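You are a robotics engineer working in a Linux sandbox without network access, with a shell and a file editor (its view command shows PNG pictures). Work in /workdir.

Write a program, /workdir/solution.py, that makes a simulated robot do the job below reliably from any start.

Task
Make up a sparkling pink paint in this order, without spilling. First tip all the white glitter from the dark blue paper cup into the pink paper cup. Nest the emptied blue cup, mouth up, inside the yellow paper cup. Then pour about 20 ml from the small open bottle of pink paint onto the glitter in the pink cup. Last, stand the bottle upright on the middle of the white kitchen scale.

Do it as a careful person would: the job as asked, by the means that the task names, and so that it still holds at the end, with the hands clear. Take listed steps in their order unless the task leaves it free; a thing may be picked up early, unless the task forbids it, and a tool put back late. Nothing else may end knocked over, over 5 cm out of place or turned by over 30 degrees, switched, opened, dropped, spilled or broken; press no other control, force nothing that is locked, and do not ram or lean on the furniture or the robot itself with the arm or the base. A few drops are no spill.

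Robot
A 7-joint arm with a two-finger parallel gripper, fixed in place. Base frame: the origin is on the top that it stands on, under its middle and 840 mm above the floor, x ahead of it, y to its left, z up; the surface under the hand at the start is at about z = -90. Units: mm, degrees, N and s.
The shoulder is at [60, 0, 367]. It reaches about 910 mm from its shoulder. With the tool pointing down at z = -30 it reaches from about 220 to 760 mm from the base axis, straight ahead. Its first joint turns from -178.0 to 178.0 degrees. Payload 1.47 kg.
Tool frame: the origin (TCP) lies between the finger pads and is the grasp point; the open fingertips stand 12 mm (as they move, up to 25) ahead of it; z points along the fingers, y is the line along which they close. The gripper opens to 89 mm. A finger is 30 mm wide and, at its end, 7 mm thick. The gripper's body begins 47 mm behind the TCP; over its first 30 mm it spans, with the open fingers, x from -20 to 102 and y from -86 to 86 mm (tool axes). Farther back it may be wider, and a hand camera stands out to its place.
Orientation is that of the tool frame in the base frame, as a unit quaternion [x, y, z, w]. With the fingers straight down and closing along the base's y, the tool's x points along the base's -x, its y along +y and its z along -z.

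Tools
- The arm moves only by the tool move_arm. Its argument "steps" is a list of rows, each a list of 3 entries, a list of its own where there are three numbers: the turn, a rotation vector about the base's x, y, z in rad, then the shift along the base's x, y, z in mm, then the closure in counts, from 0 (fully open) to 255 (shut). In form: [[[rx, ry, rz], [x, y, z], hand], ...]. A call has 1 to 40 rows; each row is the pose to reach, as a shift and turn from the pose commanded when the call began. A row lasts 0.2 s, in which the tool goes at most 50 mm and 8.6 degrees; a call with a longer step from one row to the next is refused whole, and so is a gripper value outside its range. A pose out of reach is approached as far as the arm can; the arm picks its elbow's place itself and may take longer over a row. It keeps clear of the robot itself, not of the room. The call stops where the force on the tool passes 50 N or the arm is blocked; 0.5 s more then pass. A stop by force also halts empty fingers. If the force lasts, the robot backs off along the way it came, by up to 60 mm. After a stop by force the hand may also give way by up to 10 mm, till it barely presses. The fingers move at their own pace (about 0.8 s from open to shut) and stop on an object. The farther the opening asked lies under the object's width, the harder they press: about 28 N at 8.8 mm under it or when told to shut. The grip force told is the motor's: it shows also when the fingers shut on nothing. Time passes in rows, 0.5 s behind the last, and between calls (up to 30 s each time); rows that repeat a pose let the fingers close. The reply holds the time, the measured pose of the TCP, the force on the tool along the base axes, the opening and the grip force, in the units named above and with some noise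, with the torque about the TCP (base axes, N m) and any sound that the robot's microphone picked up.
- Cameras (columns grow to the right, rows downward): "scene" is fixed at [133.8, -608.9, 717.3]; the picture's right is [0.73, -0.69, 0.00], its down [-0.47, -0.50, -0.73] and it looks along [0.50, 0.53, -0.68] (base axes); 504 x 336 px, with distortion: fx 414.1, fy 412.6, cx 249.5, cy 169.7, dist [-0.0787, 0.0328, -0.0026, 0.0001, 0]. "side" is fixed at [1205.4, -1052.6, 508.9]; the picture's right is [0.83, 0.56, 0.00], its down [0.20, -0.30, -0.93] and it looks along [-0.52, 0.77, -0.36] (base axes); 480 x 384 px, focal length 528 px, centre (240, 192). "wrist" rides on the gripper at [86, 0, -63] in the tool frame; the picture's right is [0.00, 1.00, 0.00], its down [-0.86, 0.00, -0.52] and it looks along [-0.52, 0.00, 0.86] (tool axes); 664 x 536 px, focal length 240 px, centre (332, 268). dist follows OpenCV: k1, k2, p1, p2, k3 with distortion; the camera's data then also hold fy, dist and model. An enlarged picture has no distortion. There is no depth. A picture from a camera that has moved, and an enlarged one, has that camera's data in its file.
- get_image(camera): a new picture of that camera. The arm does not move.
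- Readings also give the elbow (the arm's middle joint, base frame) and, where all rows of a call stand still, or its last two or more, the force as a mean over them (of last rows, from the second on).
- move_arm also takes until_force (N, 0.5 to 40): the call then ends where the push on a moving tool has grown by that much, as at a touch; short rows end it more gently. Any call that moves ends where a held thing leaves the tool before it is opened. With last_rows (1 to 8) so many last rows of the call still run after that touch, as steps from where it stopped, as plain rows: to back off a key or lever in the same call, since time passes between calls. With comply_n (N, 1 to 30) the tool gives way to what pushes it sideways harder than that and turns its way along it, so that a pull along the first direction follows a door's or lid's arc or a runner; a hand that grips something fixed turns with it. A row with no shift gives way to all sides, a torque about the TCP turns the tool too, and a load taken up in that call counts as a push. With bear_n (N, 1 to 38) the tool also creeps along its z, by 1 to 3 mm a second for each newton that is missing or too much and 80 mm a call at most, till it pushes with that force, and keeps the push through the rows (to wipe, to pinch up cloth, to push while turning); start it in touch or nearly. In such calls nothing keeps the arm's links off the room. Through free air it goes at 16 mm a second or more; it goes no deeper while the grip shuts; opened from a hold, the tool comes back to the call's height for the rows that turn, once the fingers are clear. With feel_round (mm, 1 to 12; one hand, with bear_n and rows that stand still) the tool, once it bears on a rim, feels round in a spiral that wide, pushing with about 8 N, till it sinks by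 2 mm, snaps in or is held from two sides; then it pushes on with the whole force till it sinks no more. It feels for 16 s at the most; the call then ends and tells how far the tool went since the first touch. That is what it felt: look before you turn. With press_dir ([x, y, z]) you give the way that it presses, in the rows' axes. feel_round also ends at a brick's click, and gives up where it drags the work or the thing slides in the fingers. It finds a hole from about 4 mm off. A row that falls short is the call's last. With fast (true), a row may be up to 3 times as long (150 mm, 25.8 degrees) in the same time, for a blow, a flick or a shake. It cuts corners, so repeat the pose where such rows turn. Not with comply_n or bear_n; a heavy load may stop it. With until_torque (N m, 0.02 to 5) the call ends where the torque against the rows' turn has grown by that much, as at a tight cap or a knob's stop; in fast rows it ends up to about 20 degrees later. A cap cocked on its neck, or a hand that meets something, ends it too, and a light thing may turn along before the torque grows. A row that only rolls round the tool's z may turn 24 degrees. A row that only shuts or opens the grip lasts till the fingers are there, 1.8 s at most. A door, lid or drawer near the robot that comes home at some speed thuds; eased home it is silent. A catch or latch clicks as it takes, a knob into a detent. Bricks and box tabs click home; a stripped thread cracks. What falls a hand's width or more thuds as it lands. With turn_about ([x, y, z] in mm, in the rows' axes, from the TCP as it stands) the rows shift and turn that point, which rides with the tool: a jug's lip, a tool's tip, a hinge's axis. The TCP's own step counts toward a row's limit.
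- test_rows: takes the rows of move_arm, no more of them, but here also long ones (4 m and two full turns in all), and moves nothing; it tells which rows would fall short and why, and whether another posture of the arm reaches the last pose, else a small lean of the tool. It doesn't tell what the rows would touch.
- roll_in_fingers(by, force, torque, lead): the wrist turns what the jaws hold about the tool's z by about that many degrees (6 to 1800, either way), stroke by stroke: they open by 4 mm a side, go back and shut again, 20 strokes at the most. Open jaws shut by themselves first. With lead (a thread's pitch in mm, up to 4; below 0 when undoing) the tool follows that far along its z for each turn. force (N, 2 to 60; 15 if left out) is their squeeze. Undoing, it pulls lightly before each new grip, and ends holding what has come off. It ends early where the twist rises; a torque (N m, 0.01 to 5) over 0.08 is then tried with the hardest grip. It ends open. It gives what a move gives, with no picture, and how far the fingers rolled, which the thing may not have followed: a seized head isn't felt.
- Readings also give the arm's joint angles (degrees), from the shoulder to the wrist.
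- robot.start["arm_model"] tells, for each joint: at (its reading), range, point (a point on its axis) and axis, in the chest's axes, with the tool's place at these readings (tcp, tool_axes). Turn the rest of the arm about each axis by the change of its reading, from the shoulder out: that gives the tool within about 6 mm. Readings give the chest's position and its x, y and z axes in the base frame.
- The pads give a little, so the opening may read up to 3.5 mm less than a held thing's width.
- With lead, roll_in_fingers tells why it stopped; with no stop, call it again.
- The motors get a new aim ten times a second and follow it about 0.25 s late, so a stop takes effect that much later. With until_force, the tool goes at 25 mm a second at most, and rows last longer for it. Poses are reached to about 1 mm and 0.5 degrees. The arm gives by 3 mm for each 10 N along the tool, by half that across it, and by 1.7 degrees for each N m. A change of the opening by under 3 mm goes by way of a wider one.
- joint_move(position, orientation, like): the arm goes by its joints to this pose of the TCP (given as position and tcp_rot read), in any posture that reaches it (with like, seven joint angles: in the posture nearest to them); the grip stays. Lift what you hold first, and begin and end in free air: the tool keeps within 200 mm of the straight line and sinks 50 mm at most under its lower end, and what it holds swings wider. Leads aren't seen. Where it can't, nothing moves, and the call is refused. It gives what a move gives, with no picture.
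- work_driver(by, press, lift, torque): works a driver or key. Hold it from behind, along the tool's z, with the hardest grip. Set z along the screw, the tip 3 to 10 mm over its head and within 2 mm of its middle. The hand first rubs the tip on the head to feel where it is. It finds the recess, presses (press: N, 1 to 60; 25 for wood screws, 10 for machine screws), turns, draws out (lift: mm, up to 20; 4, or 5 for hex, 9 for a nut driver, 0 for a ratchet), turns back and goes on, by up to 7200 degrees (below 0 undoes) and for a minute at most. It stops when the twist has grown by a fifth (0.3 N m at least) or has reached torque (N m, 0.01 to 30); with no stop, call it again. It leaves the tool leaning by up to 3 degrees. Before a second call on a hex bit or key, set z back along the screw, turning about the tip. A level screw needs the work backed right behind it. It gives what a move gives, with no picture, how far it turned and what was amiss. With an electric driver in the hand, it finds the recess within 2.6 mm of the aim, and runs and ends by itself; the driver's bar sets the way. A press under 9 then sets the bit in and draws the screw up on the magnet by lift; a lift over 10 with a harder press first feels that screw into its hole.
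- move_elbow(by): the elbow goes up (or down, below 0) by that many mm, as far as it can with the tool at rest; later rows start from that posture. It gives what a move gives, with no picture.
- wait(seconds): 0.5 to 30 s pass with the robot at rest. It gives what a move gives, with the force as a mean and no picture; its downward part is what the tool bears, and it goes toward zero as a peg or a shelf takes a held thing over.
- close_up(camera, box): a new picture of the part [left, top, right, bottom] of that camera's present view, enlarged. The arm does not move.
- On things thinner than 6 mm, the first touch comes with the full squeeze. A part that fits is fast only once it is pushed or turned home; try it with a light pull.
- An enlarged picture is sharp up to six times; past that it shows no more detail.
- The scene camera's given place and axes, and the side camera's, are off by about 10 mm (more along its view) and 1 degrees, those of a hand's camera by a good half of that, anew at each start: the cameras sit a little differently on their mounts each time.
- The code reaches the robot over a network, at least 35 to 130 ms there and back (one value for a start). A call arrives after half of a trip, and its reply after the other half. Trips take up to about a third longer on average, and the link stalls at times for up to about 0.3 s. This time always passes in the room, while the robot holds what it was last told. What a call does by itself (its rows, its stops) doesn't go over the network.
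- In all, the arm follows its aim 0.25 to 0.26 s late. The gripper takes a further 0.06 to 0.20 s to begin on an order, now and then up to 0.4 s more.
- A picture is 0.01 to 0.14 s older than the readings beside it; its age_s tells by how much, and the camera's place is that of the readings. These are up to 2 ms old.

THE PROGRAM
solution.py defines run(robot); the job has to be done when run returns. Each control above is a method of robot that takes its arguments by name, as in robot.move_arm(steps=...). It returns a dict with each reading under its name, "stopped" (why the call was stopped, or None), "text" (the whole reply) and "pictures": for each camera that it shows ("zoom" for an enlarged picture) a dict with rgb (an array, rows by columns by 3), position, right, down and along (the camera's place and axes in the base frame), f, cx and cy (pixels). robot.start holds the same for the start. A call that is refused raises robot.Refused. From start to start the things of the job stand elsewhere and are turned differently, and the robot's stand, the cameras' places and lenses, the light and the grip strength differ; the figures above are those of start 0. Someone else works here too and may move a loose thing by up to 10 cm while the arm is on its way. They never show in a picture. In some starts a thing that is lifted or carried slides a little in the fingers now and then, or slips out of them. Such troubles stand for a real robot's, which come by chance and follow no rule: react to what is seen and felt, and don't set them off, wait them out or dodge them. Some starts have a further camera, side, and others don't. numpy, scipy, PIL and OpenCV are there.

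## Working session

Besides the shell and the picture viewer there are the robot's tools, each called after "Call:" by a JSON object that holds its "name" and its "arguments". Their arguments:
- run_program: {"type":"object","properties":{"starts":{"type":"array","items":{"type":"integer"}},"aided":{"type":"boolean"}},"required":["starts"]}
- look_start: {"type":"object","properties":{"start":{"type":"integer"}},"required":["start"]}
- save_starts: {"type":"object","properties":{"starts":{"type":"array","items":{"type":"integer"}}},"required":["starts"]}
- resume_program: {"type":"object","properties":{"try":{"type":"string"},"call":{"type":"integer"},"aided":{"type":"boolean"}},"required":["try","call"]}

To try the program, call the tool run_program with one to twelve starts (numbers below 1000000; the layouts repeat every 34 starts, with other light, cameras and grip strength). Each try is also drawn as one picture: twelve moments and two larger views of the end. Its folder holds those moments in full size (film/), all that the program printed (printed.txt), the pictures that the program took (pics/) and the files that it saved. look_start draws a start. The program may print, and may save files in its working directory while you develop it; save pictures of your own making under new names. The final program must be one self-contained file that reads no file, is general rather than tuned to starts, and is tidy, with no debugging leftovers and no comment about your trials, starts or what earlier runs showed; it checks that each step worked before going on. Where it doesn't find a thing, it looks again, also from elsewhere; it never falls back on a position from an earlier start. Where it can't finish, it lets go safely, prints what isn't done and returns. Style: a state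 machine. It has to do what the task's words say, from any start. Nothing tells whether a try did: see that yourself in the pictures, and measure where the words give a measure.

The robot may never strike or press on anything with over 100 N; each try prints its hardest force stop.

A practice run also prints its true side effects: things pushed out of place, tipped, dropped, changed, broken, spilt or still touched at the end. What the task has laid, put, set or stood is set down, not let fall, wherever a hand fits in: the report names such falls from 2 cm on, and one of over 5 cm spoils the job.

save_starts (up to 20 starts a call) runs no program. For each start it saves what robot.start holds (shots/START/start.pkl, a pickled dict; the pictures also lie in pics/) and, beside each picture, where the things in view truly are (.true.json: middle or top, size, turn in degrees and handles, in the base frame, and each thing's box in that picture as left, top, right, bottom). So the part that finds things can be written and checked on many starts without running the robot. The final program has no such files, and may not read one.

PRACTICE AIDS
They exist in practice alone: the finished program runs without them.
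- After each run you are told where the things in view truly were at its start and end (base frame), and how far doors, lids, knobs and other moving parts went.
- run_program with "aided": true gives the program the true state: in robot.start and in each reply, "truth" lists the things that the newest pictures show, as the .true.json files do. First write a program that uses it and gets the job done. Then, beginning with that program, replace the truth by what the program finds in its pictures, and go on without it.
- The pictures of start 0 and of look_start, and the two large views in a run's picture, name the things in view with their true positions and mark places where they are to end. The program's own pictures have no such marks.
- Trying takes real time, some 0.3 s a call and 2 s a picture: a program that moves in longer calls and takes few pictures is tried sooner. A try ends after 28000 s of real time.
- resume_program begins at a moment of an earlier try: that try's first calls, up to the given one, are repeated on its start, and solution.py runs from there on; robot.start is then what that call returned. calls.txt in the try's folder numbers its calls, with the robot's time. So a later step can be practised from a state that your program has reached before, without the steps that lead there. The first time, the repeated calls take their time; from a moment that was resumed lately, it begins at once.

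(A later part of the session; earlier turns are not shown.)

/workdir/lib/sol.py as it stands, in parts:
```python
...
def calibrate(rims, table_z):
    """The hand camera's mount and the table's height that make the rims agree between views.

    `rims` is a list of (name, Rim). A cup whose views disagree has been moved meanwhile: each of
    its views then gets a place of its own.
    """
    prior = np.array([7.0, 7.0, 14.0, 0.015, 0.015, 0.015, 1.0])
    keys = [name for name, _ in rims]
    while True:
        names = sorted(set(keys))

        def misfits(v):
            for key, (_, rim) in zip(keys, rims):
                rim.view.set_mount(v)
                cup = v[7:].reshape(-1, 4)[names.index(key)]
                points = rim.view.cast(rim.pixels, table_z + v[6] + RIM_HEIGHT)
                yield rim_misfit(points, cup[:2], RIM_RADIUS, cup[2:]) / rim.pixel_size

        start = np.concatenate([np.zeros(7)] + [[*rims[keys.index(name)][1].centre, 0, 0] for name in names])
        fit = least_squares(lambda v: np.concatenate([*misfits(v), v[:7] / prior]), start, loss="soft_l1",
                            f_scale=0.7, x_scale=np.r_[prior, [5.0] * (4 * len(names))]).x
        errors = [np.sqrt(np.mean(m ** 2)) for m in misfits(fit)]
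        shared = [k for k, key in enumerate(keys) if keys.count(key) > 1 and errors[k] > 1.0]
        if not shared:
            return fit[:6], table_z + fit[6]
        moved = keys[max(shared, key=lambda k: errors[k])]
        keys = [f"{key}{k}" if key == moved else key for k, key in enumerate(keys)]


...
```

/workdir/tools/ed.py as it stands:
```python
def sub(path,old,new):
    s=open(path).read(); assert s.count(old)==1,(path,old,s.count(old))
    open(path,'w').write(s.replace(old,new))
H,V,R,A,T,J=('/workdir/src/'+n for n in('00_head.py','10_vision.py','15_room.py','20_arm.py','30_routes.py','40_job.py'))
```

```bash
cd /workdir; cat src/15_room* src/20_arm* src/30_routes*
```

```text
# ----------------------------------------------------------------------------- what is known of the room

@dataclass
class Thing:
    """A thing on the table, as an upright cylinder."""
    foot: np.ndarray
    radius: float
    height: float

    @property
    def top(self):
        return self.foot + self.height * UP


class Room:
    """The table and the standing things, as the hand camera last saw them."""

    def __init__(self, robot):
        self.robot, self.mount = robot, np.zeros(6)
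        self.table_z, self.table, self.things = TABLE_Z, None, {}
        self.views = {"scene": View(robot.start["pictures"]["scene"])}

    @property
    def middle(self):
        return np.mean([thing.foot for thing in self.things.values()], 0)

    def view(self):
        self.views["wrist"] = View(self.robot.get_image(camera="wrist")["pictures"]["wrist"], self.mount)
        return self.views["wrist"]

    def enlarged(self, centre, half, camera="wrist"):
        """An enlarged view of what lies within `half` of a point, from where the camera last looked."""
        view = self.views[camera]
        size = np.array(view.rgb.shape[1::-1])
        span = np.minimum(size * half / view.pixel_size(centre) / size[1], size / 2)
        middle = np.clip(view.project(centre), span, size - span)
        box = [int(round(edge)) for edge in (*(middle - span), *(middle + span))]
        picture = self.robot.close_up(camera=camera, box=box)["pictures"]["zoom"]
        return View(picture, self.mount if camera == "wrist" else np.zeros(6))

    def find(self, view, name, centre, half, foot_z):
        """A thing in a square round `centre`, or None. The scale's foot is under its pan's middle."""
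        if name in CUPS:
            rim = find_cups(view, centre, half, foot_z + RIM_HEIGHT).get(name)
            return rim and Thing(at_height(rim.centre, foot_z), CUP_RADIUS, CUP_HEIGHT)
        if name == "bottle":
            place = find_bottle(view, centre, half, foot_z)
            return None if place is None else Thing(at_height(place, foot_z), BOTTLE_RADIUS, BOTTLE_HEIGHT)
        scale = find_scale(view, centre, half, foot_z + SCALE_HEIGHT)
        return None if scale is None else Thing(at_height(scale, foot_z) + PAN_OFFSET * level(scale[2] + 90.0),
                                                SCALE_SIZE[1] / 2 + PAN_OFFSET, SCALE_HEIGHT)

    def discover(self, view):
        """Searches the whole view for the things that are not known yet, and for the table."""
        for name in NAMES:
            thing = self.things.get(name) or self.find(view, name, view.place, SEARCH_RANGE, self.table_z)
            if thing:
                self.things[name] = thing

    def shift(self, view, name):
        """Looks for a known thing round its last place. Tells how far from there it is seen, or None."""
        before = self.things[name].foot
        half = max(MOVE_RANGE, 0.6 * np.linalg.norm(view.place - before))
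        thing = self.find(view, name, before, half, before[2])
        if thing is None:
            return None
        self.things[name] = thing
        return float(np.linalg.norm(thing.foot - before))

    def update(self, view):
        """The shifts of all known things."""
        return {name: self.shift(view, name) for name in self.things}

    def glance(self, name):
        """A cup as the fixed camera sees it, or None. That place is only fit to compare with another such."""
        cup = self.things[name]
        return self.find(self.enlarged(cup.top, MOVE_RANGE, "scene"), name, cup.foot, MOVE_RANGE, cup.foot[2])

    def measure_table(self, views):
        feet = np.array([thing.foot for thing in self.things.values()])
        tables = [astuple(table) for table in (find_table(view, feet, self.table_z) for view in views) if table]
        self.table = Table(*np.median(tables, 0)) if tables else None

    def calibrate(self, views):
        """Corrects the camera's mount and the table's height from the cups' rims in several views."""
        rims = [item for view in views
                for item in find_cups(view, self.middle, SEARCH_RANGE, self.table_z + RIM_HEIGHT).items()]
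        self.mount, self.table_z = calibrate(rims, self.table_z)
        for thing in self.things.values():
            thing.foot[2] = self.table_z
        for view in views:
            view.set_mount(self.mount)



# ----------------------------------------------------------------------------- the arm

class Trouble(Exception):
    """A step cannot go on as planned."""


class NotFound(Trouble):
    """A thing was looked for from several places, in vain."""


class Arm:
    """The robot's arm and hand. `aim` is the pose last commanded, `pose` the one last measured."""

    def __init__(self, robot):
        self.robot, self.closure = robot, OPEN
        self.note(robot.start)
        self.aim = self.pose

    def note(self, reading):
        self.pose = pose(reading["position"], Rotation.from_quat(reading["tcp_rot"]).as_matrix())
        self.joints = np.radians(reading["joint angles"])
        self.width, self.squeeze = reading["grip_width"], reading["grasp_force"]

    def arrive(self, reply, aim):
        """Takes in the reply to a motion. Tells whether it ended at a touch that was asked for."""
        self.note(reply)
        stop = reply["stopped"]
        if np.any(difference(aim, self.pose) > (9.0, 4.0)):
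            stop = stop or "the arm fell short of its aim"
        self.aim = self.pose if stop else aim
        if stop and "as was asked" not in stop:
            raise Trouble(stop)
        return bool(stop)

    def rows(self, poses):
        return [[rotation_vector(to[:3, :3] @ self.aim[:3, :3].T).tolist(), (to[:3, 3] - self.aim[:3, 3]).tolist(),
                 self.closure] for to in poses]

    def can_follow(self, route):
        """Whether the robot itself finds a route within its reach."""
        rows = self.rows(along_route(self.aim, route, 70.0, 20.0)[:MAX_ROWS])
        return "every row is in reach" in self.robot.test_rows(steps=rows)["text"]

    def run(self, poses, **options):
        """Goes through the poses, a row each. Tells whether it ended at a touch that was asked for."""
        for first in range(0, len(poses), MAX_ROWS):
            part = poses[first:first + MAX_ROWS]
            reply = self.robot.move_arm(steps=self.rows(part), **options)
            if "blocked" in (reply["stopped"] or ""):
                self.retreat(reply, [self.aim, *part])
            if self.arrive(reply, part[-1]):
                return True
        return False

    def retreat(self, reply, path):
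        """Goes a little way back along a path on which the arm was blocked, and raises Trouble."""
        self.note(reply)
        self.aim = self.pose
        reached = np.argmin([difference(self.pose, point).sum() for point in path])
        back = along_route(self.aim, path[max(reached - 3, 0):max(reached, 1)][::-1], 30.0, 6.0)
        self.arrive(self.robot.move_arm(steps=self.rows(back)), back[-1])
        raise Trouble(reply["stopped"])

    def move(self, route, step=45.0, turn=8.0, **options):
        return self.run(along_route(self.aim, route, step, turn), **options)

    def wait(self, seconds):
        self.note(self.robot.wait(seconds=seconds))

    def set_fingers(self, closure):
        self.closure = closure
        self.run([self.aim])

    def grip(self, closure):
        """Closes the fingers till they rest. On soft paper they hunt for a while, and may tell of a loss."""
        with suppress(Trouble):
            self.set_fingers(closure)
        widths = [self.width]
        while len(widths) < 3 or (np.ptp(widths[-3:]) > 0.45 and len(widths) < 12):
            self.wait(0.5)
            widths.append(self.width)

    def straighten(self, to):
        """Goes to a pose by the joints, ending with the elbow up and the wrist untwisted."""
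        self.arrive(self.robot.joint_move(position=to[:3, 3].tolist(),
                                          orientation=Rotation.from_matrix(to[:3, :3]).as_quat().tolist(),
                                          like=[bearing(to[:3, 3]), 0.0, 0.0, 100.0, 0.0, 50.0, 0.0]), to)


class Kinematics:
    """The arm's model, worked for many postures at once."""

    def __init__(self, start):
        model = start["arm_model"]
        chest = pose(start["chest position"], np.transpose(start["chest axes"]))
        self.rest, self.limits = np.radians(model["at"]), np.radians(model["range"])
        self.tool = chest @ pose(model["tcp"], np.transpose(model["tool_axes"]))
        self.lines = np.zeros((7, 4, 2))       # a point on each joint's axis, and its direction
        self.lines[:, :3, 0], self.lines[:, 3, 0] = placed(chest, model["point"]), 1.0
        self.lines[:, :3, 1] = unit(model["axis"]) @ chest[:3, :3].T
        self.twists = np.zeros((7, 4, 4))
        for twist, (point, axis) in zip(self.twists, np.swapaxes(self.lines[:, :3], 1, 2)):
            twist[:3, :3], twist[:3, 3] = np.cross(np.eye(3), axis), np.cross(point, axis)

    def forward(self, joints):
        """The tool's poses, and the points and axes of the joints."""
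        angles = (joints - self.rest).T[..., None, None]
        twists = self.twists[:, None]
        turns = np.eye(4) + np.sin(angles) * twists + (1 - np.cos(angles)) * (twists @ twists)
        frames = np.stack(list(itertools.accumulate(turns, np.matmul)), 1)
        lines = frames[:, :, :3] @ self.lines
        return frames[:, -1] @ self.tool, lines[..., 0], lines[..., 1]

    def follow(self, joints, path):
        """For each pose of a path: the joints that reach it by the least turning, their lines, the miss."""
        lever, steps = 300.0, []
        for target in path:
            for final in (False, False, False, True):
                tool, points, axes = self.forward(joints)
                miss = np.concatenate([target[:, :3, 3] - tool[:, :3, 3], lever * rotation_vector(
                    target[:, :3, :3] @ np.swapaxes(tool[:, :3, :3], 1, 2))], 1)
                if final:
                    steps.append((joints, points, axes, np.linalg.norm(miss, axis=1)))
                    break
                effect = np.concatenate([np.cross(axes, tool[:, None, :3, 3] - points), lever * axes], 2)
                push = np.linalg.solve(np.swapaxes(effect, 1, 2) @ effect + 25.0 * np.eye(6), miss[..., None])
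                joints = joints + np.clip((effect @ push)[..., 0], -0.3, 0.3)
        return map(np.array, zip(*steps))


# ----------------------------------------------------------------------------- choosing motions

def hand_spheres(width):
    """Spheres (x, y, z, radius) in the tool frame that cover the hand at an opening."""
    tip, pad = np.interp(width, [30.0, 51.0, 89.0], [25.0, 22.5, 12.0]), width / 2
    side = [(11, pad + 3.5, tip - 4, 5.5), (-11, pad + 3.5, tip - 4, 5.5), (11, pad + 3.5, tip - 28, 5.5),
            (-11, pad + 3.5, tip - 28, 5.5), (0, pad + 8, tip - 24, 11), (0, pad + 13, tip - 45, 16),
            (0, 43 + 0.27 * width, -65, 20), (0, 20, -100, 42)]
    middle = [(92, 0, -73, 26), (60, 0, -110, 25), (0, 0, -150, 48), (0, 0, -200, 46), (0, 0, -250, 46)]
    return np.array(side + [(x, -y, z, r) for x, y, z, r in side] + middle)


def distance_outside(*gaps):
    """The distance from the corner between faces, given the gaps to each face."""
    gaps = np.stack(np.broadcast_arrays(*gaps))
    return np.linalg.norm(np.maximum(gaps, 0), axis=0) + np.minimum(gaps.max(0), 0)


class Planner:
    """Rates routes by how well the arm can follow them and how clear it stays of the room."""

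    def __init__(self, arm, room):
        self.arm, self.room, self.kinematics = arm, room, Kinematics(arm.robot.start)

    def clearance(self, points, carried, spared):
        """The distance from points to the nearest obstacle. The table is none to those that are carried."""
        room, heights = self.room, points[..., 2]
        distance = np.where(carried, np.inf, heights - room.table_z)
        if room.table:
            ahead, left = points @ level(room.table.heading), points @ level(room.table.heading + 90.0)
            distance = np.minimum(distance, room.table.left + WALL_GAP - left)
            distance = np.minimum(distance, distance_outside(ahead - room.table.near + STAND_GAP, heights - STAND_TOP))
        obstacles = [thing for name, thing in room.things.items() if name not in spared]
        for thing in obstacles + [Thing(at_height(SHOULDER, 0.0), *size) for size in ROBOT_BASE]:
            radial = np.linalg.norm(points[..., :2] - thing.foot[:2], axis=-1)
            distance = np.minimum(distance, distance_outside(radial - thing.radius, heights - thing.top[2]))
        return distance

    def simulate(self, routes, width, load, spared):
        """For each route: the spheres' least clearances and radii, and the joints and misses on the way."""
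        routes = np.swapaxes(np.array(routes), 0, 1)
        path = np.array(along_route(np.broadcast_to(self.arm.aim, routes[0].shape), routes, 50.0, 13.0))
        joints, links, axes, miss = self.kinematics.follow(np.tile(self.arm.joints, (path.shape[1], 1)), path)
        spheres = np.array([*hand_spheres(width), *[(*point, 0.0) for point in load]])
        elbow, wrist, forearm, across = links[:, :, 3], links[:, :, 5], axes[:, :, 4], axes[:, :, 5]
        motor = wrist - 55 * across
        arm = [wrist + 25 * across, motor, motor - 90 * forearm, wrist - 200 * forearm, elbow]
        points = np.concatenate([placed(path, spheres[:, :3]), np.stack(arm, 2)], 2)
        radii = np.r_[spheres[:, 3], 46.0, 46.0, 50.0, 55.0, 100.0]
        return (self.clearance(points, radii == 0.0, spared) - radii).min(0), radii, np.degrees(joints), miss

    def costs(self, options, width, load=(), spared=()):
        """The cost of each option (dislike, route, ...); infinite where it is out of reach or hits."""
        clearance, radii, joints, miss = self.simulate([option[1] for option in options], width, load, spared)
        tightness = np.maximum(1 - clearance / np.where(radii > 12.0, 30.0, 14.0), 0).max(1)
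        low, high = np.degrees(self.kinematics.limits.T)
        slack = np.minimum(joints - low, high - joints).min((0, 2))
        speed = np.abs(np.diff(joints, axis=0, prepend=joints[:1])).max((0, 2))
        cost = 10.0 * tightness ** 2 + 5.0 * np.maximum(1 - slack / 15.0, 0) ** 2 + np.maximum(speed / 20.0 - 1, 0)
        possible = (clearance.min(1) > 2.0) & (slack > 2.0) & (miss.max(0) < 2.0)
        return np.where(possible, cost + [option[0] for option in options], np.inf)



# ----------------------------------------------------------------------------- routes

@dataclass(frozen=True)
class Vessel:
    """How a vessel is shaped, gripped, seen in the hand and poured from."""
    name: str
    outline: tuple         # (height, radius) from the foot to the mouth
    mouth: tuple           # half axes of the held mouth: along the fingers, across them
    flattening: float      # the share by which the fingers press it in
    play: tuple            # how far it tends to shift (x, y, z), tip (x, y) and flatten further between them
    noise: tuple           # a smaller slide than this is not believed
    mouth_rings: tuple
    body_rings: tuple
    grasp_height: float
    opening: int           # the closure with which the hand comes at it
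    open_width: float
    closure: int
    dry_tilt: float        # nothing runs out up to this tilt
    last_tilt: float
    lip_offset: float      # how far past the receiving cup's middle the lip is held
    lip_heights: tuple     # tilts, and the lip's heights over the receiving cup's rim

    @property
    def height(self):
        return self.outline[-1][0]

    def at(self, foot):
        return Thing(foot, max(radius for _, radius in self.outline), self.height)


CUP = Vessel(
    name="blue", outline=((0.0, 22.5), (35.0, 27.0), (CUP_HEIGHT, CUP_RADIUS)), mouth=(32.5, 28.5),
    flattening=0.1, play=(5.0, 2.0, 1.5, 4.0, 8.0, 0.04), noise=(3.0, 3.0, 7.0, 3.0, 2.5),
    mouth_rings=(Ring(RIM_HEIGHT, RIM_RADIUS - 0.7, "redness", -0.15),),
    body_rings=(Ring(FLOOR_HEIGHT, FLOOR_RADIUS, "redness", 0.15),),
    grasp_height=64.0, opening=OPEN, open_width=89.0, closure=105, dry_tilt=75.0, last_tilt=130.0,
    lip_offset=-8.0, lip_heights=((0, 45, 70, 90, 110, 120, 130), (100, 72, 42, 26, 20, 26, 38)))
BOTTLE = Vessel(
    name="bottle", outline=((0.0, 17.0), (35.0, 17.0), (65.0, 17.0), (BOTTLE_HEIGHT, NECK_RADIUS)), mouth=(10.0, 10.0),
    flattening=0.0, play=(5.0, 2.0, 2.5, 0.1, 8.0, 0.001), noise=(3.0, 3.0, 4.0, 3.0, 2.5),
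    mouth_rings=(Ring(BOTTLE_HEIGHT, 9.35, "redness", -0.08), Ring(87.5, NECK_RADIUS, "chroma", 12.0)),
    body_rings=(Ring(67.0, 16.75, "chroma", 12.0, (-np.inf, 5.0)),      # the shoulder, then two edges of the label
                Ring(54.3, 15.8, "chroma", 12.0, (8.0, np.inf)), Ring(28.7, 15.7, "chroma", -12.0, (12.0, np.inf))),
    grasp_height=48.0, opening=80, open_width=61.0, closure=200, dry_tilt=READY_TILT, last_tilt=100.0,
    lip_offset=3.0, lip_heights=((0, 45, 70, 90, 105), (125, 82, 50, 34, 28)))


@dataclass
class Hold:
    """A vessel in the hand: `grip` is the tool's pose in the vessel's frame, `first` what it was at the grasp."""
    vessel: Vessel
    grip: np.ndarray
    first: np.ndarray = None
    seen: bool = True      # whether the last picture showed how it sits

    @classmethod
    def planned(cls, vessel, pitch, short=0.0):
        return cls(vessel, pose([-short, 0.0, vessel.grasp_height], tool_axes(0.0, pitch)))

    @property
    def pitch(self):
        """The fingers' pitch while the vessel is upright."""
        return angle_between(self.grip[:3, 2], UP) - 90.0

    @property
    def loose(self):
        """Whether the vessel has slid so far that it may be lost, or cannot be made out."""
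        return not self.seen or bool(np.any(difference(self.first, self.grip) > SLIDE_LIMIT))

    @property
    def width(self):
        return 2 * np.interp(self.vessel.grasp_height - 25.0, *zip(*self.vessel.outline))

    @property
    def load(self):
        """Points on the vessel, in the tool frame."""
        rings = [radius * level(np.arange(0.0, 360.0, 45.0)) + height * UP for height, radius in self.vessel.outline]
        return placed(np.linalg.inv(self.grip), np.concatenate(rings))

    @property
    def nesting_rise(self):
        """How near the held cup can sink to the foot of another before the fingers touch its rim."""
        return max(CUP_HEIGHT + 1.5 - placed(self.grip, FINGER_CORNERS)[:, 2].min(), NESTED_RISE)

    def frame(self, tool):
        """The vessel's pose for a pose of the tool."""
        return tool @ np.linalg.inv(self.grip)

    def upright(self, foot, heading):
        """The tool's pose that stands the vessel on a point."""
        return standing(foot, heading) @ self.grip

    def tipped(self, target, heading, side, swing, lift, tilts):
        """The tool's poses that tilt the vessel toward its `side`, the lip staying over the target.

        The fingers end at `heading` and begin `swing` off it; for that the vessel also turns about
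        the vertical, but only while it is tilted too little to pour.
        """
        vessel, spout, tilts = self.vessel, level(side), np.asarray(tilts, float)
        hinge = np.radians(np.cross(UP, spout))
        last_yaw = heading - azimuth_of(rotation(vessel.last_tilt * hinge) @ self.grip[:3, 2])
        yaw = np.interp(tilts, [0.0, vessel.dry_tilt], [heading + swing, last_yaw])
        axes = yawed(yaw) @ rotation(tilts[:, None] * hinge)
        stretch = np.r_[vessel.mouth, 0.0]
        lip = stretch * unit(stretch * spout) + vessel.height * UP
        height = np.interp(tilts, *vessel.lip_heights) + lift
        lips = target + vessel.lip_offset * level(side + yaw) + height[:, None] * UP
        return list(pose(lips - axes @ lip, axes) @ self.grip)


def headings(place):
    """(dislike, heading) for the headings from which the hand may work at a place."""
    return [((turn / MAX_TURN) ** 2, bearing(place) + turn) for turn in np.linspace(-MAX_TURN, MAX_TURN, 11)]


def overhead(tool, z):
    """The pose straight above `tool` at the height z, or `tool` if that is higher."""
    return shifted(tool, max(z - tool[2, 3], 0.0) * UP)


def look_options(target, distance, turn, pitch, headroom):
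    """Poses from which the camera sees a point clear of the hand and of what it holds."""
    options = []
    for (_, heading), (side, aside), lean in itertools.product(headings(target), SIGHT_LINES, (-15.0, 0.0, 15.0)):
        axes = tool_axes(heading, pitch + lean)
        tool = pose(target - axes @ (CAMERA + distance * unit(side)), axes)
        dislike = ((heading - bearing(target) - turn) / 40.0) ** 2 + (lean / 15.0) ** 2 + aside
        options.append((dislike, [overhead(tool, target[2] + headroom)]))
    return options


def grasp_options(vessel, foot, pitch):
    """Ways to come at a standing vessel; at the end of its reach the hand stays a little short."""
    options = []
    for (dislike, heading), short in itertools.product(headings(foot), (0.0, 5.0, 10.0, 14.0, 18.0)):
        hold = Hold.planned(vessel, pitch, short)
        tool = hold.upright(foot, heading)
        route = [tool @ pose([0.0, 0.0, -APPROACH]), tool, shifted(tool, LIFT * UP)]
        options.append((dislike + (short / 6.0) ** 2, route, hold, heading))
    return options


def pour_options(hold, target):
    """Ways to tilt the held vessel over a cup's mouth."""
    options = []
    for (dislike, heading), side, swing, lift in itertools.product(
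            headings(target), (-50.0, -35.0, -20.0, 20.0, 35.0, 50.0), (0.0, 40.0), (0.0, 14.0)):
        way = (target, heading, side, swing * np.sign(side), lift)
        route = hold.tipped(*way, np.linspace(0.0, hold.vessel.last_tilt, 14))
        options.append((dislike + (lift / 10.0) ** 2, route, way))
    return options


def put_options(hold, foot):
    """Ways to lower the held vessel onto a point."""
    return [(dislike, [hold.upright(foot + HOVER * UP, heading), hold.upright(foot, heading)], heading)
            for dislike, heading in headings(foot)]
```

```bash
cd /workdir; cat src/40_job*; cat tools/build.sh tools/dev_solution.py tools/t_cal3.py
```

```text
# ----------------------------------------------------------------------------- what the hand does

class Hand:
    """Looks, takes, tilts and puts. Each of these checks its own result and raises Trouble if that is amiss."""

    def __init__(self, robot):
        self.arm, self.room = Arm(robot), Room(robot)
        self.planner = Planner(self.arm, self.room)
        self.hold = None       # what is in the fingers
        self.home = None       # where that stood
        self.way = None        # how it is being tilted
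        self.failures = 0      # how often the present step has failed before

    def choose(self, options, purpose, spared=()):
        """The best of the options that stays clear of the room and that the robot can follow."""
        costs = self.planner.costs(options, self.arm.width, self.hold.load if self.hold else (), spared)
        for index in np.argsort(costs)[:20]:
            if np.isfinite(costs[index]) and self.arm.can_follow(options[index][1]):
                return options[index][1:]
        raise Trouble(f"there is no clear way to {purpose}")

    def rise(self):
        top = overhead(self.arm.aim, self.room.table_z + 180.0)
        if top[2, 3] > self.arm.aim[2, 3] + 5.0:
            self.arm.move([top], step=25.0)

    def reset_posture(self):
        """Untwists the arm, high over the middle of the things."""
        place = at_height(SHOULDER + 560.0 * level(bearing(self.room.middle)), 170.0)
        options = [(dislike, [pose(place, tool_axes(heading, 45.0))]) for dislike, heading in headings(place)]
        route = [overhead(self.arm.aim, place[2])]
        with suppress(Trouble):
            route, = self.choose(options, "raise the hand")
        self.arm.move(route)
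        self.arm.straighten(pose(place, tool_axes(bearing(place), 45.0)))

    def look(self, thing, distance, turn=0.0, pitch=None):
        """A view of a thing's top; what is held stays about upright unless a pitch is given."""
        pitch = pitch or (self.hold.pitch if self.hold else 55.0)
        distance += 1.5 * (thing.radius - CUP_RADIUS)
        route, = self.choose(look_options(thing.top, distance, turn, pitch, 100.0 if self.hold else 55.0), "look")
        self.arm.move(route)
        return self.check_hold() if self.hold else self.room.view()

    def locate(self, name, swing=0.0, pitch=None):
        """Finds a thing from close by. If it is not seen, looks again from farther off and from the sides."""
        swing = (swing + RETRY_TURN * self.failures + MAX_TURN) % (2 * MAX_TURN) - MAX_TURN
        for distance, turn in VIEWPOINTS:
            shift = self.room.update(self.look(self.room.things[name], distance, swing + turn, pitch))[name]
            if shift is not None and shift < 40.0 and distance < NEAR:
                return self.room.things[name]
        raise NotFound(f"{NAMES[name]} is not seen standing anywhere")

    def stays(self, name, slack):
        """Whether a thing is seen now, and no farther than `slack` from its last place."""
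        shift = self.room.shift(self.room.view(), name)
        return shift is not None and shift < slack

    def check_unmoved(self, name, glance=None, must_see=False):
        """Makes sure that no camera sees a thing away from where it was. `glance` is the fixed camera's old sight."""
        shift = self.room.shift(self.room.views["wrist"], name)
        if shift is None and glance:
            now = self.room.glance(name)
            shift = now and float(np.linalg.norm(now.foot - glance.foot))
        if shift is None and must_see:
            raise Trouble(f"{NAMES[name]} is out of sight")
        if shift is not None and shift > 10.0:
            raise Trouble(f"{NAMES[name]} has moved by {shift:.0f} mm")

    def check_hold(self):
        """Takes a view, makes sure by it that the vessel is still in the hand, and allows for a slide."""
        view, hold, frame = self.room.view(), self.hold, self.hold.frame(self.arm.pose)
        slide = find_slide(view, frame, hold.vessel)
        if slide is None and self.arm.squeeze < HOLD_FORCE:
            self.let_go(at_height(frame[:3, 3], self.room.table_z))
            raise Trouble(f"{NAMES[hold.vessel.name]} is not in the hand")
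        hold.seen = slide is not None
        if hold.seen and np.any(np.abs(slide) / hold.vessel.noise > (1.5 if self.way else 1.0)):
            hold.grip = np.linalg.inv(slid(frame, hold.vessel, slide)) @ self.arm.pose
        return view

    def check_firm(self):
        """Objects to a loose hold, unless gripping anew has already been tried in vain."""
        if self.hold.loose and self.failures < 4:
            raise Trouble(f"{NAMES[self.hold.vessel.name]} is not seen to sit firmly in the fingers")

    def best_pitch(self, vessel, goal):
        """The fingers' pitch that suits the grasp, the pour and the putting down on `goal` alike."""
        things, costs = self.room.things, {}
        for pitch in PITCHES:
            hold, name = Hold.planned(vessel, pitch), vessel.name
            place = things[goal].foot + (hold.nesting_rise if vessel is CUP else SCALE_HEIGHT) * UP
            stations = ((grasp_options(vessel, things[name].foot, pitch), vessel.open_width, (), [name]),
                        (pour_options(hold, things["pink"].top), hold.width, hold.load, [name]),
                        (put_options(hold, place), hold.width, hold.load, [name, goal]))
            least = [self.planner.costs(*station).min() for station in stations]
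            costs[pitch] = ((pitch - 42.0) / 15.0) ** 2 + np.minimum(least, (np.inf, 60.0, 60.0)).sum()
        return min(costs, key=costs.get)

    def surround(self, vessel, goal):
        """Brings the open fingers round a standing vessel, and tells their heading."""
        name, arm = vessel.name, self.arm
        for _ in range(4):
            options = grasp_options(vessel, self.locate(name).foot, self.best_pitch(vessel, goal))
            (near, *_), hold, heading = self.choose(options, f"take {NAMES[name]}", [name])
            arm.move([near], step=30.0)
            if self.stays(name, 10.0):
                arm.move([hold.upright(self.room.things[name].foot, heading)], step=15.0)
                if self.stays(name, 6.0):
                    return heading
                arm.move([near], step=20.0)
        raise Trouble(f"{NAMES[name]} does not stay between the fingers")

    def take(self, vessel, goal):
        """Grips a vessel that is to end on `goal`, and lifts it."""
        arm = self.arm
        self.reset_posture()
        arm.set_fingers(vessel.opening)
        heading = self.surround(vessel, goal)
        self.home = self.room.things[vessel.name]
        aside = (self.home.foot - arm.pose[:3, 3]) @ arm.pose[:3, 1]
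        arm.move([shifted(arm.aim, aside * arm.pose[:3, 1])])
        arm.grip(vessel.closure)
        grip = np.linalg.inv(standing(self.home.foot, heading)) @ arm.pose
        self.hold = Hold(vessel, grip, first=grip)
        del self.room.things[vessel.name]
        arm.move([shifted(arm.aim, LIFT * UP)], step=8.0)
        self.check_hold()

    def tilt(self, to, step=5.0):
        """Tilts the held vessel along the chosen way."""
        now = angle_between(self.hold.frame(self.arm.aim)[:3, 2], UP)
        self.arm.move(self.hold.tipped(*self.way, np.linspace(now, to, int(abs(to - now) / step) + 2)))

    def begin_pour(self):
        """Tilts the held vessel over the pink cup, short of pouring, and makes sure of both once more."""
        pink, glance = self.locate("pink"), self.room.glance("pink")
        self.check_firm()
        route, way = self.choose(pour_options(self.hold, pink.top), "pour")
        self.arm.move(route[:1], step=35.0)
        self.way = way
        self.tilt(READY_TILT)
        self.check_hold()
        self.check_firm()
        self.check_unmoved("pink", glance, must_see=not self.failures)
        self.room.things["pink"] = pink
        self.choose([(0.0, self.hold.tipped(*way, np.linspace(READY_TILT, self.hold.vessel.last_tilt, 8)))], "pour")
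        self.tilt(READY_TILT)

    def end_pour(self):
        if self.way:
            self.tilt(0.0)
            self.way = None

    def hover(self, foot, support):
        """Carries the held vessel over a point, and tells the heading from which it is to be put there."""
        (above, _), heading = self.choose(put_options(self.hold, foot), "put it down", [support])
        self.arm.move([above], step=35.0)
        self.check_hold()
        return heading

    def lower(self, foot, heading, gap, overshoot):
        """Lowers the held vessel, by touch from `gap` over a point to `overshoot` under it; tells its height then."""
        self.arm.move([self.hold.upright(foot + rise * UP, heading) for rise in (HOVER, gap)], step=20.0)
        self.check_hold()
        self.arm.move([self.hold.upright(foot + gap * UP, heading)], step=10.0, turn=4.0)
        self.arm.move([self.hold.upright(foot - overshoot * UP, heading)], step=3.0, until_force=TOUCH_FORCE)
        return self.hold.frame(self.arm.pose)[2, 3] - foot[2]

    def let_go(self, foot):
        """Opens the fingers; the vessel is then taken to stand at `foot`."""
        vessel, self.hold, self.way = self.hold.vessel, None, None
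        self.room.things[vessel.name] = vessel.at(foot)
        self.arm.set_fingers(vessel.opening)

    def stand(self, foot, heading):
        """Lowers the held vessel from its hovering place until it meets the surface at `foot`, and lets go."""
        if not -9.0 < self.lower(foot, heading, gap=35.0, overshoot=12.0) < 30.0:
            raise Trouble(f"{NAMES[self.hold.vessel.name]} does not meet the surface at its height")
        self.let_go(foot)

    def set_down(self, foot):
        """Stands whatever is held on a free spot."""
        if self.hold:
            self.room.update(self.look(self.hold.vessel.at(foot), NEAR))
            self.stand(foot, self.hover(foot, "scale"))
            self.rise()


# ----------------------------------------------------------------------------- the job

class State(Enum):
    SURVEY = auto()
    TAKE_CUP = auto()
    TIP_GLITTER = auto()
    CHECK_GLITTER = auto()
    NEST_CUP = auto()
    CHECK_NEST = auto()
    TAKE_BOTTLE = auto()
    CHECK_PAINT = auto()
    POUR_PAINT = auto()
    STAND_BOTTLE = auto()
    CHECK_BOTTLE = auto()
    RECOVER = auto()
    GIVE_UP = auto()
    DONE = auto()


GOALS = {State.TIP_GLITTER: "tip the glitter into the pink cup",
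         State.NEST_CUP: "nest the blue cup in the yellow cup",
         State.POUR_PAINT: "pour about 20 ml of paint onto the glitter",
         State.STAND_BOTTLE: "stand the bottle on the middle of the scale"}
RESUME = {State.TIP_GLITTER: State.TAKE_CUP, State.CHECK_GLITTER: State.TAKE_CUP, State.NEST_CUP: State.TAKE_CUP,
          State.CHECK_PAINT: State.TAKE_BOTTLE, State.POUR_PAINT: State.TAKE_BOTTLE,
          State.STAND_BOTTLE: State.TAKE_BOTTLE}       # after trouble; any other state is simply run again


class Job:
    """The state machine. Each state is the method of its name, which returns the next state."""

    def __init__(self, robot):
        self.hand = Hand(robot)
        self.arm, self.room = self.hand.arm, self.hand.room
        self.mishaps = (Trouble, robot.Refused, ValueError)
        self.visits, self.troubles, self.interrupted = Counter(), Counter(), None
        self.reached = set()
        self.tippings, self.pours, self.paint = 0, 0, 0.0

    def run(self):
        state = State.SURVEY
        while state is not State.DONE:
            self.visits[state] += 1
            if self.visits[state] > MAX_VISITS:
                state = State.GIVE_UP
            self.hand.failures = self.troubles[state]
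            try:
                state = getattr(self, state.name.lower())()
            except self.mishaps as mishap:
                print(f"{state.name}: {mishap}")
                self.troubles[state] += 1
                self.interrupted = self.interrupted if state is State.RECOVER else state
                state = State.RECOVER
        undone = [text for goal, text in GOALS.items() if goal not in self.reached]
        print("Not done: " + "; ".join(undone) + "." if undone else "The job is done.")

    def survey(self):
        """Finds the things and the table from above, and calibrates the hand camera on the cups."""
        arm, room = self.arm, self.room
        views = [room.view()]
        room.discover(views[0])
        hints = [arm.pose[:3, 3], room.views["scene"].cast(room.views["scene"].centre, TABLE_Z)]
        for count, (swing, turn, pitch, reach, z) in enumerate(OVERVIEWS):
            feet = [thing.foot for thing in room.things.values()]
            heading = bearing(np.mean(feet if len(feet) > 1 else feet + hints, 0)) + swing
            tool = pose(at_height(SHOULDER + reach * level(heading), z), tool_axes(heading + turn, pitch))
            if count == 0:
                arm.move([pose(tool[:3, 3], yawed(heading - bearing(arm.aim[:3, 3])) @ arm.aim[:3, :3])])
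            arm.straighten(tool)
            views.append(room.view())
            room.discover(views[-1])
            if count >= 2 and len(room.things) == len(NAMES):
                break
        else:
            raise NotFound("not found: " + ", ".join(text for name, text in NAMES.items() if name not in room.things))
        room.measure_table(views)
        near = [self.hand.look(room.things[name], 170.0, *way) for name, *way in CALIBRATION_VIEWS]
        room.calibrate(views + near)
        for view in views + near:
            room.update(view)
        room.measure_table(views)
        return State.TAKE_CUP

    def take_cup(self):
        if not self.hand.hold:
            self.hand.take(CUP, "yellow")
        if State.TIP_GLITTER in self.reached:
            return State.NEST_CUP
        return State.CHECK_GLITTER if self.tippings else State.TIP_GLITTER

    def tip_glitter(self):
        self.hand.begin_pour()
        self.hand.tilt(95.0)
        self.hand.tilt(CUP.last_tilt, step=2.5)
        self.tippings += 1
        self.arm.wait(2.0 * self.tippings)
        self.hand.end_pour()
        return State.CHECK_GLITTER

    def check_glitter(self):
        """The blue cup's floor has to be bare, and the pink cup's grainy. What two tippings leave is not loose."""
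        self.hand.check_hold()
        if not self.hand.hold.seen:
            self.hand.check_firm()
        blue = self.hand.hold.frame(self.arm.pose)
        if grainy_share(self.room.enlarged(blue[:3, 3], 35.0), blue) > GLITTER_TRACE and self.tippings < 2:
            return State.TIP_GLITTER
        for swing in (0.0, 45.0, -45.0):
            pink = self.hand.locate("pink", swing, pitch=68.0)
            if grainy_share(self.room.enlarged(pink.foot, 45.0), pose(pink.foot)) > GLITTER_TRACE:
                self.reached.add(State.TIP_GLITTER)
                return State.NEST_CUP
        print("No glitter is seen in the pink cup.")
        return State.GIVE_UP

    def nest_cup(self):
        yellow, glance = self.hand.locate("yellow"), self.room.glance("yellow")
        foot = yellow.foot + self.hand.hold.nesting_rise * UP
        heading = self.hand.hover(foot, "yellow")
        self.hand.check_unmoved("yellow", glance)
        if self.hand.lower(foot, heading, gap=48.0, overshoot=0.0) > 10.0:
            raise Trouble("the blue cup catches on the yellow one")
        self.hand.check_hold()
        self.hand.check_unmoved("yellow", glance)
        self.hand.let_go(yellow.foot + NESTED_RISE * UP)
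        return State.CHECK_NEST

    def check_nest(self):
        """The blue cup's rim has to stand as high as only the yellow cup under it can hold it."""
        self.hand.rise()
        try:
            self.hand.locate("blue")
        except NotFound:
            self.room.things["blue"] = CUP.at(at_height(self.room.things["blue"].foot, self.room.table_z))
            print("The blue cup is not seen in the yellow one.")
            return State.TAKE_CUP
        del self.room.things["yellow"]
        self.reached.add(State.NEST_CUP)
        return State.TAKE_BOTTLE

    def take_bottle(self):
        if not self.hand.hold:
            self.hand.take(BOTTLE, "scale")
        if State.POUR_PAINT in self.reached:
            return State.STAND_BOTTLE
        return State.CHECK_PAINT if self.pours else State.POUR_PAINT

    def pour_paint(self):
        """Swings the bottle down and up again, for as long as the missing paint takes to run out."""
        rows = next(rows for volume, rows in SWINGS if self.paint < volume)
        tilts = [min(READY_TILT + PAINT_TILT_STEP * min(row, rows - row), PAINT_TILT) for row in range(1, rows + 1)]
        self.hand.begin_pour()
        self.pours += 1
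        self.arm.run(self.hand.hold.tipped(*self.hand.way, tilts))
        self.arm.wait(3.0)
        self.hand.end_pour()
        return State.CHECK_PAINT

    def check_paint(self):
        """Measures the paint by its level; a level that seems low is also looked at from the sides."""
        volumes = []
        for swing in (0.0, 35.0, -35.0):
            pink = self.hand.locate("pink", swing)
            view = self.room.enlarged(pink.top - 20.0 * UP, 50.0)
            rim = fit_rim(view, pink.foot, pink.foot[2] + RIM_HEIGHT)
            volume = rim and paint_volume(view, at_height(rim.centre, pink.foot[2]))
            volumes += [] if volume is None else [volume]
            if volumes and volumes[-1] >= PAINT_RANGE[0]:
                break
        if not volumes:
            raise Trouble("the level in the pink cup is not seen")
        self.paint = max(volumes)
        print(f"The pink cup holds {self.paint:.1f} ml of paint.")
        if self.paint < PAINT_RANGE[0] and self.pours < MAX_POURS:
            return State.POUR_PAINT
        if PAINT_RANGE[0] <= self.paint <= PAINT_RANGE[1]:
            self.reached.add(State.POUR_PAINT)
        return State.STAND_BOTTLE

    def stand_bottle(self):
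        pan = self.hand.locate("scale", SCALE_TURN).top
        heading = self.hand.hover(pan, "scale")
        self.hand.check_unmoved("scale")
        self.hand.stand(pan, heading)
        return State.CHECK_BOTTLE

    def check_bottle(self):
        self.hand.rise()
        miss = np.linalg.norm(self.hand.locate("bottle").foot - self.hand.locate("scale").top)
        print(f"The bottle stands {miss:.0f} mm from the middle of the pan.")
        if miss > 15.0:
            return State.TAKE_BOTTLE
        self.reached.add(State.STAND_BOTTLE)
        return State.DONE

    def recover(self):
        """Rights what is held and lifts the hand clear. A vessel that is loose or keeps failing is gripped anew."""
        hand = self.hand
        hand.end_pour()
        if hand.hold:
            hand.check_hold()
        hand.rise()
        if hand.hold and (hand.hold.loose or self.troubles[self.interrupted] == 3) and hand.failures < 3:
            hand.set_down(hand.home.foot)
        if self.room.things and not hand.hold:
            hand.reset_posture()
        return RESUME.get(self.interrupted, self.interrupted)

    def give_up(self):
        """Stands what is held where it was, or else on the scale, and leaves the hand clear."""
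        hand = self.hand
        for spot in (hand.home.foot, self.room.things["scale"].top) if hand.hold else ():
            with suppress(*self.mishaps):
                hand.end_pour()
                hand.rise()
                hand.set_down(spot)
        with suppress(*self.mishaps):
            hand.rise()
        if hand.hold:
            print(f"There is no safe place to let go of {NAMES[hand.hold.vessel.name]}.")
        return State.DONE


def run(robot):
    Job(robot).run()
cd /workdir; cat src/[0-9]*.py > lib/sol.py
import sys; sys.path.insert(0,'/workdir/lib')
import spy
def run(robot): spy.run(robot)
import sys,glob; sys.path.insert(0,'/workdir/lib')
import numpy as np, sol as S, spy, inspect
np.set_printoptions(precision=1,suppress=True,linewidth=220)
src=inspect.getsource(S.calibrate).replace("        shared = [","        print('   ',fit[:3],np.degrees(fit[3:6]),' '.join(f'{k}:{e:.2f}' for k,e in zip(keys,errors)))\n        shared = [")
exec(src,S.__dict__)
for run in sys.argv[1:]:
    P=[p for p in spy.load(run) if p['ctx'].startswith('survey')]; views=[spy.view(run,p) for p in P]
    mid=np.mean(list(P[-1]['things'].values()),0)
    rims=[i for v in views for i in S.find_cups(v,mid,S.SEARCH_RANGE,-90+S.RIM_HEIGHT).items()]
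    print(run,[(views.index(r.view),n,round(r.share,2),round(r.radius,1)) for n,r in rims]); S.calibrate(rims,-90.)
```

```bash
cd /workdir; cat lib/spy.py; ls runs | tail -40; python3 - <<'E'
import sys; sys.path.insert(0,'tools')
from ed import *
sub(V,'''    `rims` is a list of (name, Rim). A cup whose views disagree has been moved meanwhile: each of
    its views then gets a place of its own.
    """
    prior = np.array([7.0, 7.0, 14.0, 0.015, 0.015, 0.015, 1.0])
    keys = [name for name, _ in rims]
    while True:
        names = sorted(set(keys))
''','''    `rims` is a list of (name, Rim). A rim that disagrees with the rest is left out: its cup may
    have been moved meanwhile.
    """
    prior = np.array([7.0, 7.0, 14.0, 0.015, 0.015, 0.015, 1.0])
    while True:
        keys = [name for name, _ in rims]
        names = sorted(set(keys))
''')
sub(V,'''        moved = keys[max(shared, key=lambda k: errors[k])]
        keys = [f"{key}{k}" if key == moved else key for k, key in enumerate(keys)]
''','''        worst = max(shared, key=lambda k: errors[k])
        rims = rims[:worst] + rims[worst + 1:]
''')
E
cp lib/sol.py old/sol_031.py; sh tools/build.sh; python3 tools/t_cal3.py 031_start47 031_start56
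```

```text
"""Dev wrapper: logs calls, truth and pictures of a run of lib/sol.py."""
import sys, pickle, traceback, time, inspect, numpy as np
from PIL import Image
import sol as S
np.set_printoptions(precision=1,suppress=True,linewidth=220)
def ctx():
    f=sys._getframe(); out=[]
    while f:
        if f.f_code.co_filename.endswith('sol.py') and f.f_code.co_name not in('run','move','view','<dictcomp>','<genexpr>'): out.append(f.f_code.co_name)
        f=f.f_back
    return '/'.join(out[::-1])
class Spy:
    def __init__(s,robot):
        s.r=robot; s.start=robot.start; s.Refused=robot.Refused; s.f=open('log.txt','w'); s.n=0; s.pics=[]; s.last=robot.start; s.truth=robot.start.get('truth'); s.job=None; s.seen={}; s.hook=None
    def log(s,*a): print(*a,file=s.f,flush=True)
    def __getattr__(s,name):
        fn=getattr(s.r,name)
        def call(**kw):
            s.n+=1; r=fn(**kw); c=ctx()
            if r.get('truth'): s.truth=r['truth']
            if name=='test_rows' and 'every row is in reach' not in r['text']: s.log(f"{s.n:3d} {c:28s} TEST",r['text'][:300])
            if 'position' in r:
                s.last=r
                extra={k:v for k,v in r.items() if k not in('stopped','t','position','tcp_rot','wrist_force','moment','grip_width','grasp_force','joint angles','elbow','chest position','chest axes','truth','text','pictures','mean force') and not k.startswith('joints allow')}
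                s.log(f"{s.n:3d} {c:28s} {name[:4]}{len(kw.get('steps',[])) or ''} t={r['t']} p={r['position']} F={r['wrist_force']} w={r['grip_width']} g={r['grasp_force']} q={np.round(r['joint angles']).astype(int).tolist()}",r['stopped'] or '',extra or '')
                s.changes()
            for cam,p in (r.get('pictures') or {}).items():
                j=s.job; h=j.hand.hold
                Image.fromarray(p['rgb']).save(f"p{s.n:03d}.png",compress_level=1); s.log(f"{s.n:3d} {c:28s} PIC {cam} {kw.get('camera')}")
                s.pics.append(dict(n=s.n,ctx=c,cam=cam,camera=kw.get('camera'),pic={k:v for k,v in p.items() if k!='rgb'},last={k:v for k,v in s.last.items() if k not in('pictures','text')},truth=s.truth,mount=j.room.mount.copy(),tz=j.room.table_z,grip=h and (h.vessel.name,h.grip.copy()),things={k:(t.foot.copy()) for k,t in j.room.things.items()}))
            return r
        return call
    def changes(s):
        T=s.truth or []; out=[]
        for kind in('paper cup','paint bottle','kitchen scale'):
            now=[(*t['centre'],t.get('tilt',0)) for t in T if t['name']==kind]
            if now!=s.seen.get(kind): out+=[f"{kind.split()[1]}{[int(x) for x in v]}" for v in now if v not in s.seen.get(kind,[])]
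            s.seen[kind]=now
        if out: s.log('        truth:',*out)
    def hold_error(s):
        h=s.job.hand.hold
        if not h or not s.truth: return ''
        fr=h.frame(s.job.arm.pose); mid=S.placed(fr,[[0,0,h.vessel.height/2]])[0]
        T=[t for t in s.truth if t['name']==('paper cup' if h.vessel.name=='blue' else 'paint bottle')]
        if not T: return ''
        t=min(T,key=lambda t:np.linalg.norm(t['centre']-mid))
        return f"HOLDERR {(t['centre']-mid)@fr[:3,:3]} tilt {t.get('tilt',0)} vs {S.angle_between(fr[:3,2],S.UP):.0f}"
def wrap(spy,cls,name,show):
    fn=getattr(cls,name)
    def w(*a,**k):
        r=fn(*a,**k)
        try: m=show(a[0],a[1:],r)
        except Exception as e: m=f'show failed {e!r}'
        if m is not None: spy.log(f'      [{name}]',m)
        return r
    setattr(cls,name,w)
def run(robot,Job=None,setup=None):
    spy=Spy(robot); t0=time.time()
    import builtins
    def pr(*a): spy.log('PRINT',*a); builtins.print(*a)
    S.print=pr
    wrap(spy,S.Room,'update',lambda self,a,r:' '.join(f'{n}{self.things[n].foot[:2]}' for n in sorted(r) if r[n] is not None))
    wrap(spy,S.Room,'shift',lambda self,a,r:None if ctx().endswith('update') else f'{a[1]} {r and round(r,1)} {self.things[a[1]].foot}')
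    wrap(spy,S.Room,'glance',lambda self,a,r:f'{a[0]} {r and r.foot[:2]} vs {self.things[a[0]].foot[:2]}')
    wrap(spy,S.Room,'discover',lambda self,a,r:' '.join(f'{n}{t.foot[:2]}' for n,t in self.things.items()))
    wrap(spy,S.Room,'measure_table',lambda self,a,r:self.table and np.array(S.astuple(self.table)))
    wrap(spy,S.Room,'calibrate',lambda self,a,r:f'{self.mount[:3]} {np.degrees(self.mount[3:])} tz {self.table_z:.1f}')
    wrap(spy,S.Planner,'costs',lambda self,a,r:None if 'best_pitch' in ctx() else f'best {r.min():.1f} of {np.isfinite(r).sum()}/{len(r)} '+' '.join(str(np.round(x[1:] if isinstance(x,tuple) else x,0)) if not isinstance(x,S.Hold) else f'short {-x.grip[0,3]:.0f}' for x in a[0][r.argmin()][2:]))
    wrap(spy,S.Hand,'best_pitch',lambda self,a,r:r)
    wrap(spy,S.Hand,'lower',lambda self,a,r:round(r,1))
    wrap(spy,S.Hand,'check_hold',lambda self,a,r:spy.hold_error() or None)
    wrap(spy,S,'refine_slide',lambda self,a,r:f'{r[0][:5]} e{r[0][5]:.2f} shares {(r[1]*100).astype(int)}')
    wrap(spy,S,'find_slide',lambda self,a,r:f'{r}')
    wrap(spy,S,'grainy_share',lambda self,a,r:round(r,3))
    wrap(spy,S,'paint_volume',lambda self,a,r:f'{r}')
    spy.job=job=(Job or S.Job)(spy); spy.changes()
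    if setup: setup(job,spy)
    try: job.run()
    except Exception as e:
        spy.log(traceback.format_exc()); print('EXC',repr(e)[:200])
    spy.log('END real %.0f s'%(time.time()-t0))
    pickle.dump(spy.pics,open('meta.pkl','wb'))
def load(run):
    P=pickle.load(open(f'/workdir/runs/{run}/meta.pkl','rb'))
    return P
def view(run,p):
    pic=dict(p['pic'],rgb=np.array(Image.open(f"/workdir/runs/{run}/p{p['n']:03d}.png")))
    return S.View(pic,p['mount'] if p['camera']=='wrist' else np.zeros(6))
027_start12
027_start17
027_start18
027_start7
028_start12
028_start17
028_start18
028_start20
028_start21
028_start22
028_start23
028_start7
029_start20
029_start21
029_start23
029_start37
029_start42
029_start45
029_start49
029_start53
030_start34
030_start35
030_start36
030_start38
030_start39
030_start40
030_start41
030_start42
030_start43
030_start44
031_start46
031_start47
031_start48
031_start50
031_start51
031_start52
031_start54
031_start55
031_start56
031_start57
031_start47 [(0, 'yellow', 1.0, np.float64(31.4)), (0, 'blue', 1.0, np.float64(31.2)), (0, 'pink', 0.83, np.float64(31.3)), (1, 'blue', 1.0, np.float64(31.3)), (1, 'yellow', 0.85, np.float64(31.3)), (1, 'pink', 0.76, np.float64(31.4)), (2, 'blue', 1.0, np.float64(31.4)), (2, 'pink', 0.85, np.float64(31.5)), (2, 'yellow', 0.93, np.float64(31.6)), (3, 'yellow', 1.0, np.float64(31.4)), (3, 'pink', 0.79, np.float64(31.5)), (4, 'yellow', 0.82, np.float64(32.0)), (4, 'blue', 1.0, np.float64(31.9)), (4, 'pink', 0.57, np.float64(32.2)), (5, 'pink', 1.0, np.float64(31.7)), (5, 'blue', 0.56, np.float64(31.8)), (6, 'pink', 0.82, np.float64(32.0)), (6, 'yellow', 1.0, np.float64(32.0)), (6, 'blue', 1.0, np.float64(31.9))]
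    [3.5 2.5 3.7] [ 0.1  0.1 -0.5] yellow:0.14 blue:0.14 pink:0.10 blue:0.42 yellow:0.38 pink:0.34 blue:1.41 pink:1.08 yellow:1.28 yellow:0.19 pink:0.19 yellow:0.23 blue:0.19 pink:0.59 pink:0.18 blue:0.06 pink:0.24 yellow:0.38 blue:0.14
    [3.5 2.7 3.7] [ 0.1  0.1 -0.5] yellow:0.14 blue:0.15 pink:0.10 blue:0.32 yellow:0.34 pink:0.29 pink:1.15 yellow:1.35 yellow:0.15 pink:0.13 yellow:0.14 blue:0.14 pink:0.55 pink:0.16 blue:0.12 pink:0.19 yellow:0.32 blue:0.18
    [3.9 2.6 3.9] [ 0.1  0.1 -0.5] yellow:0.07 blue:0.17 pink:0.09 blue:0.30 yellow:0.22 pink:0.23 pink:1.25 yellow:0.14 pink:0.09 yellow:0.14 blue:0.10 pink:0.51 pink:0.18 blue:0.07 pink:0.17 yellow:0.16 blue:0.22
    [4.2 2.6 4. ] [ 0.1  0.1 -0.5] yellow:0.08 blue:0.19 pink:0.08 blue:0.30 yellow:0.17 pink:0.16 yellow:0.17 pink:0.07 yellow:0.10 blue:0.09 pink:0.52 pink:0.15 blue:0.07 pink:0.10 yellow:0.10 blue:0.25
031_start56 [(0, 'blue', 0.94, np.float64(30.4)), (0, 'pink', 0.85, np.float64(30.5)), (1, 'blue', 0.99, np.float64(30.4)), (1, 'yellow', 0.89, np.float64(30.5)), (1, 'pink', 0.81, np.float64(30.4)), (2, 'pink', 1.0, np.float64(30.2)), (2, 'blue', 0.99, np.float64(30.1)), (2, 'yellow', 0.99, np.float64(30.3)), (3, 'blue', 1.0, np.float64(30.1)), (3, 'yellow', 0.96, np.float64(30.3)), (3, 'pink', 0.83, np.float64(30.3)), (4, 'pink', 1.0, np.float64(29.6)), (4, 'yellow', 0.85, np.float64(29.6)), (5, 'blue', 0.57, np.float64(29.4)), (5, 'pink', 1.0, np.float64(29.5)), (6, 'pink', 1.0, np.float64(29.6)), (6, 'yellow', 0.6, np.float64(30.0))]
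    [ 5.2  1.2 -8.5] [ 0.  0. -0.] blue:0.54 pink:0.35 blue:0.10 yellow:0.14 pink:0.14 pink:0.18 blue:0.21 yellow:0.20 blue:0.17 yellow:0.17 pink:0.25 pink:0.38 yellow:0.38 blue:0.26 pink:0.25 pink:48.65 yellow:0.35
    [ 5.5  1.7 -9.1] [ 0.1  0.1 -0. ] blue:0.28 pink:0.13 blue:0.10 yellow:0.16 pink:0.05 pink:0.10 blue:0.17 yellow:0.20 blue:0.16 yellow:0.10 pink:0.11 pink:0.13 yellow:0.20 blue:0.17 pink:0.11 yellow:0.43
```

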